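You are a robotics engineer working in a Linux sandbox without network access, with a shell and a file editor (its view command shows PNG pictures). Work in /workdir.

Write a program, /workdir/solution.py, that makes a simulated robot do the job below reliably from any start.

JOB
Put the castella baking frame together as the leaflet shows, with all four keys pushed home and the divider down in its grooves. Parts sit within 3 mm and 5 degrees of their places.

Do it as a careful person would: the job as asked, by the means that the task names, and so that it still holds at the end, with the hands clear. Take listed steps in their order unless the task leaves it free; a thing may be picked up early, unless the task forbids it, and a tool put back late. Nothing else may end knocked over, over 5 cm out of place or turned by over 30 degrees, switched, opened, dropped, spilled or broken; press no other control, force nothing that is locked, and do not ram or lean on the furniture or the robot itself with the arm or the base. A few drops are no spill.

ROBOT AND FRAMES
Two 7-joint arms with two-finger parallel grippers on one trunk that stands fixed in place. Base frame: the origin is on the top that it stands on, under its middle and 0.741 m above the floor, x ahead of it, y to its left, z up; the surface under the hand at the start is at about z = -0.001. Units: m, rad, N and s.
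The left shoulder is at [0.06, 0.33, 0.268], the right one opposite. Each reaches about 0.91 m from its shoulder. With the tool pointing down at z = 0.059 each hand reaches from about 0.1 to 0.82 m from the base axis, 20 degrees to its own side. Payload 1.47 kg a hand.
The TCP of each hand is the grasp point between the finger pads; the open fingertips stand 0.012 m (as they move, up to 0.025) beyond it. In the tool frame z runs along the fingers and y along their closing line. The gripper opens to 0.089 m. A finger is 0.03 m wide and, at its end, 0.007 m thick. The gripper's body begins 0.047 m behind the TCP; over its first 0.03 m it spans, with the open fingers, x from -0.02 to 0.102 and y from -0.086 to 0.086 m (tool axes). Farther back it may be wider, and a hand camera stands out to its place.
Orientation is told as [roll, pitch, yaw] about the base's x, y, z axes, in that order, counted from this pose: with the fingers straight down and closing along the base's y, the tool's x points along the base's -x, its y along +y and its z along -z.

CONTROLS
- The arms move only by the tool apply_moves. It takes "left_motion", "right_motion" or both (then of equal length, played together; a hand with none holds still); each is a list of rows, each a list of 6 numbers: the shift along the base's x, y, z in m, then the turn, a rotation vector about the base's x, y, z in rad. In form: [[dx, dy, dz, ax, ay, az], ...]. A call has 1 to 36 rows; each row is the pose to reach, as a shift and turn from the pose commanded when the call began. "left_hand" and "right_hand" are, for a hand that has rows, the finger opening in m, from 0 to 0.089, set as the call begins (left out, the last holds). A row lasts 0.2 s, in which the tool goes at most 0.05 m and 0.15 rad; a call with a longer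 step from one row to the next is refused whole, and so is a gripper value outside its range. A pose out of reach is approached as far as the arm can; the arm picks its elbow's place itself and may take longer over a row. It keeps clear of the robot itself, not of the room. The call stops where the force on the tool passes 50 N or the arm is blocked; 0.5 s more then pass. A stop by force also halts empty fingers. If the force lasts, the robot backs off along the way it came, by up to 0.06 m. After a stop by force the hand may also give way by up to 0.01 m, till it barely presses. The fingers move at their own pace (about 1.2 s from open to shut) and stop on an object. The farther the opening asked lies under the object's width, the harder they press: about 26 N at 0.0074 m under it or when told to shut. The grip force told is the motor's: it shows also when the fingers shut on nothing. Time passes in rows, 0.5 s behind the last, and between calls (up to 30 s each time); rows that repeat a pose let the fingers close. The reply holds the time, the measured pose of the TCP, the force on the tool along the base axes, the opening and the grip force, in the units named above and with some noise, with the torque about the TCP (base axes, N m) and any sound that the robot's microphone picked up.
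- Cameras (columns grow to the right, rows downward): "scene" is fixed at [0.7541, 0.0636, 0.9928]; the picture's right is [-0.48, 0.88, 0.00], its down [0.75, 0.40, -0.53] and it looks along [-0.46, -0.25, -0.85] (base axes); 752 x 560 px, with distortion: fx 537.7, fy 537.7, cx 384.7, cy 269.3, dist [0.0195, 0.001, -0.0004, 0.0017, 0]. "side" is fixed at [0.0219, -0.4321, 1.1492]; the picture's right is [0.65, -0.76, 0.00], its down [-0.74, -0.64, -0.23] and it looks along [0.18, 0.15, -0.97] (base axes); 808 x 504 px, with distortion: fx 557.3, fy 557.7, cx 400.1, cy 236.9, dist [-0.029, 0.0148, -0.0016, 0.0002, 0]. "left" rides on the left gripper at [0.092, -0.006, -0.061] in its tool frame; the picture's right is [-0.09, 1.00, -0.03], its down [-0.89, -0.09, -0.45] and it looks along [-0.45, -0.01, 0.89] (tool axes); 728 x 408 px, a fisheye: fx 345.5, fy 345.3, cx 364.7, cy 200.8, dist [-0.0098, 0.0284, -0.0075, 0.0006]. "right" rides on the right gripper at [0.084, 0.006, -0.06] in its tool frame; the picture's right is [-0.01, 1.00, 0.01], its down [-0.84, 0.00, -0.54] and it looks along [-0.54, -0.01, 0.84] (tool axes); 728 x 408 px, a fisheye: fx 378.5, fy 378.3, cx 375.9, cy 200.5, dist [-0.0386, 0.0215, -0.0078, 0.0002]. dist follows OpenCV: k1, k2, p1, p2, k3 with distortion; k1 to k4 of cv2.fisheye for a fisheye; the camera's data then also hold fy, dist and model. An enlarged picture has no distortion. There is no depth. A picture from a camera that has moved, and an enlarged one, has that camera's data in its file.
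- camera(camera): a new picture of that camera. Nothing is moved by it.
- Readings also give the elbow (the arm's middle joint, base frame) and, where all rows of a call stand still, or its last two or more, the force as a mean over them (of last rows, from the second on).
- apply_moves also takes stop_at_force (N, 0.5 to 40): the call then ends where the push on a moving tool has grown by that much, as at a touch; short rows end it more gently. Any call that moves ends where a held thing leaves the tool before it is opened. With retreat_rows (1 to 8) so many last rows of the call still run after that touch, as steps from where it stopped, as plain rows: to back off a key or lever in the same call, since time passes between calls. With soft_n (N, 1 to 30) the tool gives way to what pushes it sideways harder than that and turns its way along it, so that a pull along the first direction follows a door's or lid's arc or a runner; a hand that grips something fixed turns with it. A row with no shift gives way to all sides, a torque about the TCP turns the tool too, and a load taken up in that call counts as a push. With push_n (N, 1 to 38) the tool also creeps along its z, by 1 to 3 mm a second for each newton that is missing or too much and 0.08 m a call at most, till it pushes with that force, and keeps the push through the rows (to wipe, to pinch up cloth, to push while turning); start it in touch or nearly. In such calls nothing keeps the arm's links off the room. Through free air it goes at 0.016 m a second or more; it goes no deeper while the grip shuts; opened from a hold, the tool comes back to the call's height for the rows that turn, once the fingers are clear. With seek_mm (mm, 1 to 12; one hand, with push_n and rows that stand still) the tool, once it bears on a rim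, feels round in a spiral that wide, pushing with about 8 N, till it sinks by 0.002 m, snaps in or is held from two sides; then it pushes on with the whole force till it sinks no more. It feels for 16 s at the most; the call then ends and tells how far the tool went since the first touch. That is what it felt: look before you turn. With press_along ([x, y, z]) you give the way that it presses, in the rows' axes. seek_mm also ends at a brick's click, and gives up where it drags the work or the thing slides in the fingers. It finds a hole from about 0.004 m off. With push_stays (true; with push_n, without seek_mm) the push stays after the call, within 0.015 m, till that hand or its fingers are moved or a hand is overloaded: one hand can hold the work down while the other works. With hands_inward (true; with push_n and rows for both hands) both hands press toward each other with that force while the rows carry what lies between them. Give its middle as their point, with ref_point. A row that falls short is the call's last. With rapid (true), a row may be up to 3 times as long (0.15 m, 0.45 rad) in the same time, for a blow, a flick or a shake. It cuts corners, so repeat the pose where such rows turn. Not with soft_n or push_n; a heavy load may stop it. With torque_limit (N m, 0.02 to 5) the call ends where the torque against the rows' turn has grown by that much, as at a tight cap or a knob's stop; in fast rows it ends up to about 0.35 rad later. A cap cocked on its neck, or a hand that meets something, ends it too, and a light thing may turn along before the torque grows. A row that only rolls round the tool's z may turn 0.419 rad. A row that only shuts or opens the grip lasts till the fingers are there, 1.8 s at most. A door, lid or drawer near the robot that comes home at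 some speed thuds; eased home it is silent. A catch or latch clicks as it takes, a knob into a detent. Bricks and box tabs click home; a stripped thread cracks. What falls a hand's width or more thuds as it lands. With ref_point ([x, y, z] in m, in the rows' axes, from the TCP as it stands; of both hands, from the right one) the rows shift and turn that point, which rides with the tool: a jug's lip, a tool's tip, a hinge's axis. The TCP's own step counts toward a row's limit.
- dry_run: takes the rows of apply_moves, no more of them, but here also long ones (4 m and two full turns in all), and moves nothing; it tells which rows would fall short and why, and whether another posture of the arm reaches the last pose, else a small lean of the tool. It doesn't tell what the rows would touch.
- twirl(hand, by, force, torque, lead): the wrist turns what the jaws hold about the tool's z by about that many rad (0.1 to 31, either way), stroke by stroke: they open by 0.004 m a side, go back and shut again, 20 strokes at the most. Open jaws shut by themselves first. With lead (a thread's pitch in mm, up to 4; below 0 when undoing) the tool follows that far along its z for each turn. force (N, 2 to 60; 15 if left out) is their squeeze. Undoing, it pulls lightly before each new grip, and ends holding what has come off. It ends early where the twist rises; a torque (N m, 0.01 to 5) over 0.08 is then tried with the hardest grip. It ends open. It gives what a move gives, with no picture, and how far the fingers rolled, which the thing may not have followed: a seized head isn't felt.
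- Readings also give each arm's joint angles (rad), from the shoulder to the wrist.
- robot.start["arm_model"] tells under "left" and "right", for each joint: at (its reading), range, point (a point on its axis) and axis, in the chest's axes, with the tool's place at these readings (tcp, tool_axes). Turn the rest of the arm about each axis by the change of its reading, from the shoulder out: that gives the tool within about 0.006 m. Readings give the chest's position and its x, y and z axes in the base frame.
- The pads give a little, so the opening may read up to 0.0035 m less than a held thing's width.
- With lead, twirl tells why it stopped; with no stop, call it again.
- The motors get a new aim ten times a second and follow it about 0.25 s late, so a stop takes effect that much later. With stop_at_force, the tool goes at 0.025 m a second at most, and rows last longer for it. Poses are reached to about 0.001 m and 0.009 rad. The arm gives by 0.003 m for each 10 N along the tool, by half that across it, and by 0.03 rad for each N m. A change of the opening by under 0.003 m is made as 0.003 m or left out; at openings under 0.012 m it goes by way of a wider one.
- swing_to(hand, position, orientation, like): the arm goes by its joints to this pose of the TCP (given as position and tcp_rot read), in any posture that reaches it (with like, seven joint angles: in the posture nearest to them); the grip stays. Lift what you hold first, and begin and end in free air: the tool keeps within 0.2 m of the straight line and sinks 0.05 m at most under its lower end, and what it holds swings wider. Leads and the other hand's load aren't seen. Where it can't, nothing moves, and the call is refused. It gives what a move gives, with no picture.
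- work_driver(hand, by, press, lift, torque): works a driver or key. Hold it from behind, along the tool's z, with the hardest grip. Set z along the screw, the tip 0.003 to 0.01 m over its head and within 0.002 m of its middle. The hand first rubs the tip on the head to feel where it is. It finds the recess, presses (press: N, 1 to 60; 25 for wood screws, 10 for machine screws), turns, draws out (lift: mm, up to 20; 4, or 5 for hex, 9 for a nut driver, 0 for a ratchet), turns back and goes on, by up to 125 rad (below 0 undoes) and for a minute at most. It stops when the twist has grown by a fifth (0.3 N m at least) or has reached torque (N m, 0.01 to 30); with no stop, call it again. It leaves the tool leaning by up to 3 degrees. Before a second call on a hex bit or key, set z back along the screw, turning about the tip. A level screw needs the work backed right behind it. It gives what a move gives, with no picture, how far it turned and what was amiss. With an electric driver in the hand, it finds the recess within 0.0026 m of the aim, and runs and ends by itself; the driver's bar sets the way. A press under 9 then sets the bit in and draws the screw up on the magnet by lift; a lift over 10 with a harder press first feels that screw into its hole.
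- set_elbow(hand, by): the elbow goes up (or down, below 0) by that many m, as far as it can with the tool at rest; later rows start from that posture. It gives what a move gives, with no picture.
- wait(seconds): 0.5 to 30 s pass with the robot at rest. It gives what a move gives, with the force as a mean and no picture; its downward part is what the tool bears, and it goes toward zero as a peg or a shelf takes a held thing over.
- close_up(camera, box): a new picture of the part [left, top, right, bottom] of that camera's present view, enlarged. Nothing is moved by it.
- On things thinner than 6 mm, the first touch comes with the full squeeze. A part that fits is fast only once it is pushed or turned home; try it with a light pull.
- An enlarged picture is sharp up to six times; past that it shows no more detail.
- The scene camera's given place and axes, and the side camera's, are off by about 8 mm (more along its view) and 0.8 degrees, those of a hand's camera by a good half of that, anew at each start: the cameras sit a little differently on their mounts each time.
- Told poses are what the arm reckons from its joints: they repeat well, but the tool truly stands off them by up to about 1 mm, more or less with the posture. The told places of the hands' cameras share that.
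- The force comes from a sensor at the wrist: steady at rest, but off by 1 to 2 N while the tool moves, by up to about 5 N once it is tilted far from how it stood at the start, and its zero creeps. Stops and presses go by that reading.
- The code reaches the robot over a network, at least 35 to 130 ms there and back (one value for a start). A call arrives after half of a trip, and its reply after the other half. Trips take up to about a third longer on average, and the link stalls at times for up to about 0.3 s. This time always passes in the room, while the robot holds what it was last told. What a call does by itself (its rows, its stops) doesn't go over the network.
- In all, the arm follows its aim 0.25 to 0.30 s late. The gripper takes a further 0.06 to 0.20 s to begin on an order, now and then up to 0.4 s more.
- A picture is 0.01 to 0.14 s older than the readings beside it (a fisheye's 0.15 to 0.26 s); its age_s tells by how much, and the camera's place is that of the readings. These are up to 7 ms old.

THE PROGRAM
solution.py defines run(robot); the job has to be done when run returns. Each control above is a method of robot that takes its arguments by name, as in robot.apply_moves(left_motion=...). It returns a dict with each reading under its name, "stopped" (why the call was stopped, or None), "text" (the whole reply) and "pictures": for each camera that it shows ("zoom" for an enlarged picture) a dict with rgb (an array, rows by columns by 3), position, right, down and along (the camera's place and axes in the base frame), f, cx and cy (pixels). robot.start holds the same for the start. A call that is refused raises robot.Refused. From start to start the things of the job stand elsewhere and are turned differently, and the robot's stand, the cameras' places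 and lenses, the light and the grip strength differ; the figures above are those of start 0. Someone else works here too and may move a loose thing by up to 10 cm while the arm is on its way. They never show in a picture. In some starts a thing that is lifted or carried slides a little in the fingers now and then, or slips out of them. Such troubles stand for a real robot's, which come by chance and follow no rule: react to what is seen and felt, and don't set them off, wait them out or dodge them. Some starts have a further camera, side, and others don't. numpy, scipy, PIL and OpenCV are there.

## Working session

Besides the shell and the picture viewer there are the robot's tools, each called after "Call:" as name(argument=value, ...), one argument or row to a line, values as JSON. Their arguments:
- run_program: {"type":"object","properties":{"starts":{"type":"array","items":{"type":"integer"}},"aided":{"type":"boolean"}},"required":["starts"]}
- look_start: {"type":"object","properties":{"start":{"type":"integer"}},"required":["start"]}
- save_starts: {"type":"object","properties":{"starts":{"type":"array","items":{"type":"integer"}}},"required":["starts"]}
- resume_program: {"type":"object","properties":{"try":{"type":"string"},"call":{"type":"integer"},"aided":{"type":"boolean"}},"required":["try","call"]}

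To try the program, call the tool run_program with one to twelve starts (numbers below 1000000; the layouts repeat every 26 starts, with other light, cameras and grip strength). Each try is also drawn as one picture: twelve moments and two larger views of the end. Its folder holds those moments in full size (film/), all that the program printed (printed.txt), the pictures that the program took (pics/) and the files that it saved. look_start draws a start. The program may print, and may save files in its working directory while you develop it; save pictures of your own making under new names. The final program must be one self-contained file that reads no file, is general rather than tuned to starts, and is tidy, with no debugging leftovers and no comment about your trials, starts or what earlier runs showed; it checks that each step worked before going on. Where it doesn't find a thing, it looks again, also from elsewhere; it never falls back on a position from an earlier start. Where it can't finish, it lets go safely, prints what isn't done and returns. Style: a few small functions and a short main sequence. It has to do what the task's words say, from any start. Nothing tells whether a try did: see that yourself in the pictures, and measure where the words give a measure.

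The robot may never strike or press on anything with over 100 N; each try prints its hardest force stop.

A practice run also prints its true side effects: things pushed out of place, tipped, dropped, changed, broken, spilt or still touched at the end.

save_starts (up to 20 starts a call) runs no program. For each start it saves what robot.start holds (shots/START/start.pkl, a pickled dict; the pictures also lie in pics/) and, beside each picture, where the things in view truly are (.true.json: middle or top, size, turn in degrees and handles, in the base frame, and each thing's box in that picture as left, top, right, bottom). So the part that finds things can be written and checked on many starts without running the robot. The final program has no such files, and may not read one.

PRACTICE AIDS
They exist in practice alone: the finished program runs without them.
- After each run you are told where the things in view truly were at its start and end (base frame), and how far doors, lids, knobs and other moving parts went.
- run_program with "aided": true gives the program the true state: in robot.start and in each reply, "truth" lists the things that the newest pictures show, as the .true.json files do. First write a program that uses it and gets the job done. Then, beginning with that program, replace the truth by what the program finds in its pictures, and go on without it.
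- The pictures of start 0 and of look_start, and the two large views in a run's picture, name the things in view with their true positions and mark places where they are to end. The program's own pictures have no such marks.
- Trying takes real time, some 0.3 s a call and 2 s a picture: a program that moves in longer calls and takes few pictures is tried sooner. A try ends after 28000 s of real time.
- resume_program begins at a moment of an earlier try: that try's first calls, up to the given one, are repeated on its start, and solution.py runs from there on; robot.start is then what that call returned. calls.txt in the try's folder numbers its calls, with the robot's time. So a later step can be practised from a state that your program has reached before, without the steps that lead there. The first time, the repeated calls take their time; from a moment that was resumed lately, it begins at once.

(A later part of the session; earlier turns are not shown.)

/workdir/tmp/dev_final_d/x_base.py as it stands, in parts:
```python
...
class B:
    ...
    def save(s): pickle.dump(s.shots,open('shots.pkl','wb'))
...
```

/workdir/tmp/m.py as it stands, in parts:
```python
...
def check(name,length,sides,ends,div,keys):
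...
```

```bash
cd /workdir && cmp solution.py tmp/final_e.py && echo unchanged; cat > tmp/m60.py <<'E'
from m import check
check(9154,251,[(391,11,35,-78),(510,36,35,102)],[(471,-68,35,-78),(430,116,35,-78)],(451,24,35,-78),[(549,-51,51,-78),(509,132,51,-79),(352,99,51,103),(392,-85,51,102)])
check(9155,259,[(348,154,40,-174),(362,29,40,7)],[(451,103,40,-174),(258,81,40,6)],(356,91,40,-174),[(461,20,56,-172),(442,185,56,6),(268,-2,56,-173),(249,163,56,6)])
check(9156,266,[(370,-31,40,-79),(497,-5,40,101)],[(452,-116,40,102),(415,80,40,102)],(434,-18,40,-78),[(498,97,56,-79),(369,-133,56,100),(332,64,56,99),(536,-99,56,-79)])
check(9157,249,[(363,28,34,-76),(480,57,34,104)],[(444,-48,34,104),(399,133,34,-76)],(422,42,34,-76),[(476,152,50,-76),(367,-67,50,104),(521,-29,50,-77),(321,114,50,104)])
check(9158,269,[(484,73,40,15),(450,199,40,-165)],[(564,161,40,-165),(369,110,40,15)],(468,135,40,15),[(586,79,57,-165),(542,244,57,15),(347,193,57,14),(391,27,57,-165)])
check(9159,250,[(379,-113,36,-102),(498,-139,36,78)],[(419,-217,36,-102),(459,-34,36,78)],(440,-126,36,-102),[(497,-235,52,-103),(538,-52,52,-102),(341,-200,52,78),(381,-18,52,78)])
check(9160,280,[(431,-42,41,-97),(566,-58,41,83)],[(511,54,41,-97),(485,-155,41,-97)],(499,-51,41,83),[(574,-165,58,-97),(422,64,58,83),(600,43,58,-97),(397,-144,58,83)])
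check(9161,260,[(421,19,45,-75),(544,52,45,105)],[(457,130,45,105),(507,-59,45,105)],(483,35,45,105),[(538,151,62,-75),(427,-80,62,104),(377,108,62,104),(588,-38,62,-75)])
check(9162,271,[(473,69,41,177),(468,-63,41,-2)],[(368,8,41,-2),(571,-1,41,-2)],(471,3,41,-2),[(568,-87,58,178),(372,94,58,-2),(365,-79,58,178),(574,85,58,-2)])
check(9163,271,[(415,-82,42,-100),(545,-106,42,80)],[(462,-194,42,-100),(498,6,42,-100)],(481,-93,42,-100),[(547,-210,59,-101),(584,-9,59,-100),(377,-178,59,80),(413,22,59,79)])
E
PYTHONPATH=$PYTHONPATH:tmp python tmp/m60.py
echo slips; grep -c slipped runs/059_*/printed.txt runs/060_*/printed.txt | grep -v ':0'
echo hygiene; grep -nE '.{121,}' solution.py; grep -nE 'note\(|record\(|debug|truth|open\(|pickle|sleep|trial run|start [0-9]' solution.py; grep -nE '^(import|from) ' solution.py; grep -n 'print(' solution.py
python - <<'E'
import glob
from PIL import Image
fs=sorted(glob.glob('runs/060_*/film.png')); M=Image.new('RGB',(4*440,3*330))
for i,f in enumerate(fs): M.paste(Image.open(f).crop((50,600,590,1000)).resize((440,330)),(i%4*440,i//4*330))
M.save('tmp/ends60.jpg',quality=90)
E
```

```text
unchanged
9154 about the middle 1.5 mm, from either side 2.0 mm, turn 1.4 deg corners 4 keys/sides facing [[1], [-1]]
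9155 about the middle 1.1 mm, from either side 1.2 mm, turn 1.5 deg corners 4 keys/sides facing [[1], [-1]]
9156 about the middle 1.8 mm, from either side 2.8 mm, turn 1.7 deg corners 4 keys/sides facing [[1], [-1]]
9157 about the middle 1.4 mm, from either side 1.5 mm, turn 1.0 deg corners 4 keys/sides facing [[1], [-1]]
9158 about the middle 1.4 mm, from either side 1.8 mm, turn 0.7 deg corners 4 keys/sides facing [[1], [-1]]
9159 about the middle 2.1 mm, from either side 2.5 mm, turn 0.6 deg corners 4 keys/sides facing [[1], [-1]]
9160 about the middle 1.9 mm, from either side 2.3 mm, turn 0.0 deg corners 4 keys/sides facing [[1], [-1]]
9161 about the middle 1.6 mm, from either side 2.2 mm, turn 0.8 deg corners 4 keys/sides facing [[1], [-1]]
9162 about the middle 2.1 mm, from either side 2.6 mm, turn 0.5 deg corners 4 keys/sides facing [[1], [-1]]
9163 about the middle 1.4 mm, from either side 1.9 mm, turn 0.7 deg corners 4 keys/sides facing [[1], [-1]]
slips
runs/059_start9142/printed.txt:1
runs/059_start9144/printed.txt:3
runs/059_start9147/printed.txt:1
runs/059_start9151/printed.txt:1
runs/060_start9154/printed.txt:3
runs/060_start9155/printed.txt:2
runs/060_start9161/printed.txt:2
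runs/060_start9163/printed.txt:1
hygiene
7:import collections
8:import functools
9:import itertools
11:import cv2
12:import numpy as np
13:from scipy.spatial.distance import cdist
14:from scipy.spatial.transform import Rotation
2002:            print(f"Setback: {setback}.")
2007:    print(f"Not in place: {', '.join(undone(cell))}." if undone(cell) else "The frame is together.")
```

View /workdir/tmp/ends60.jpg

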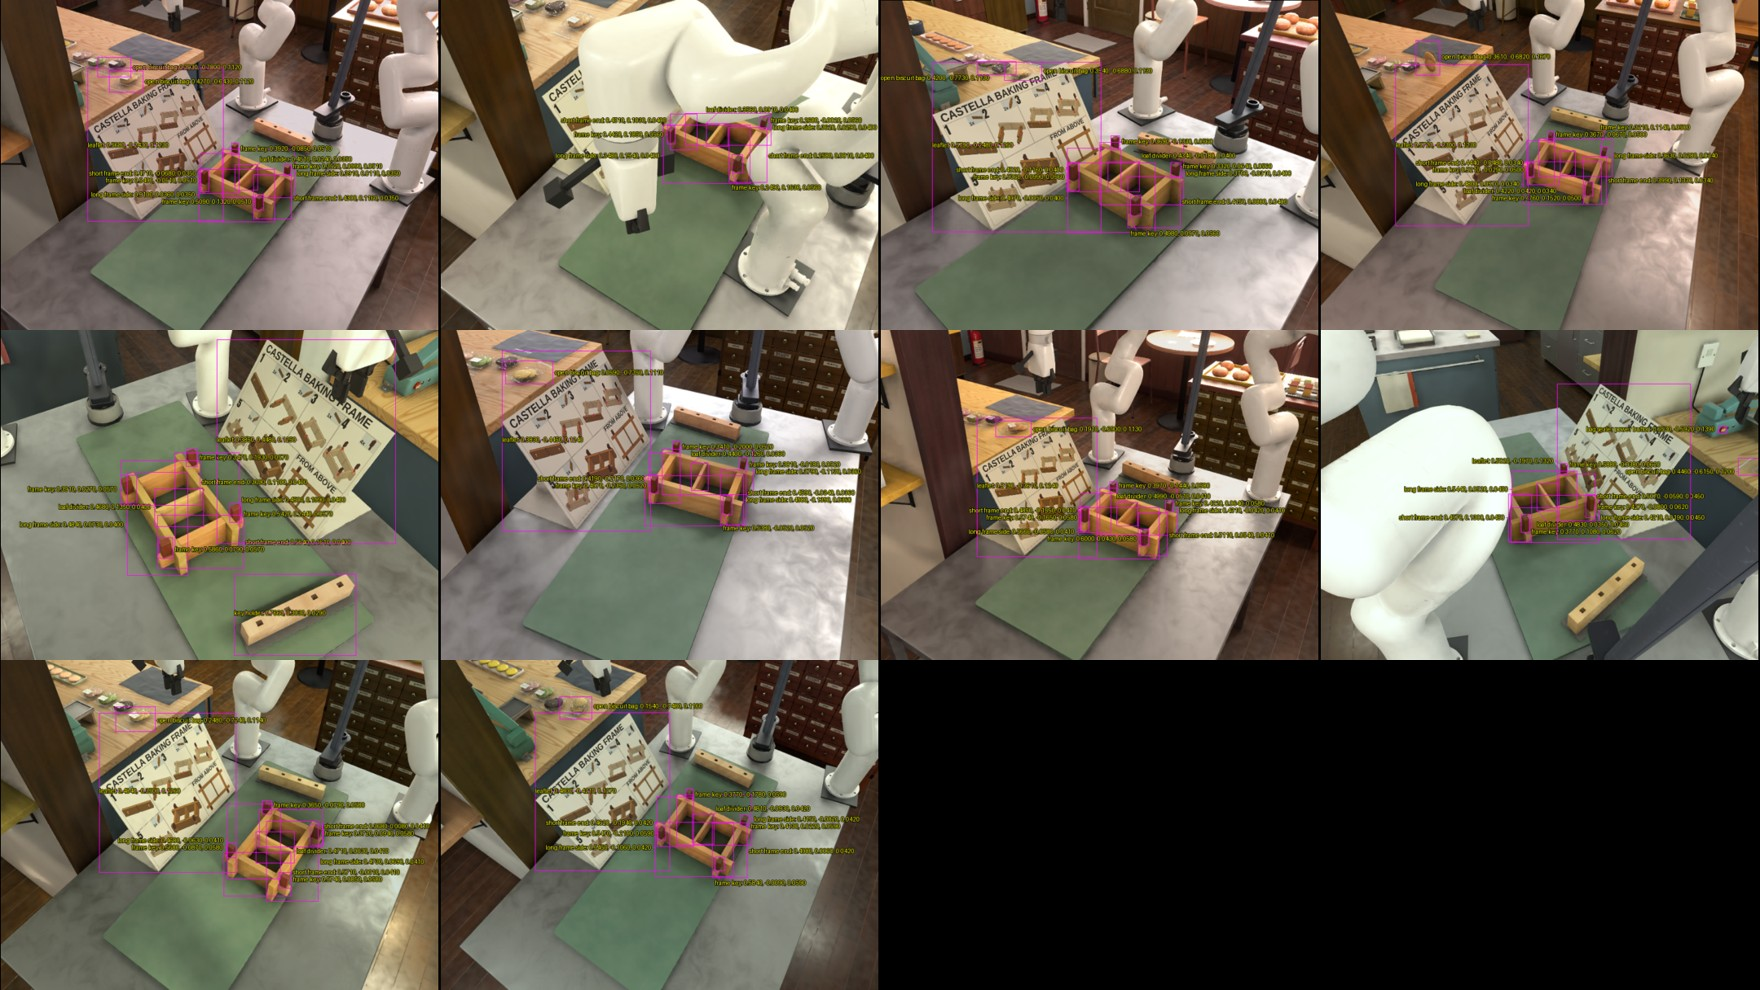

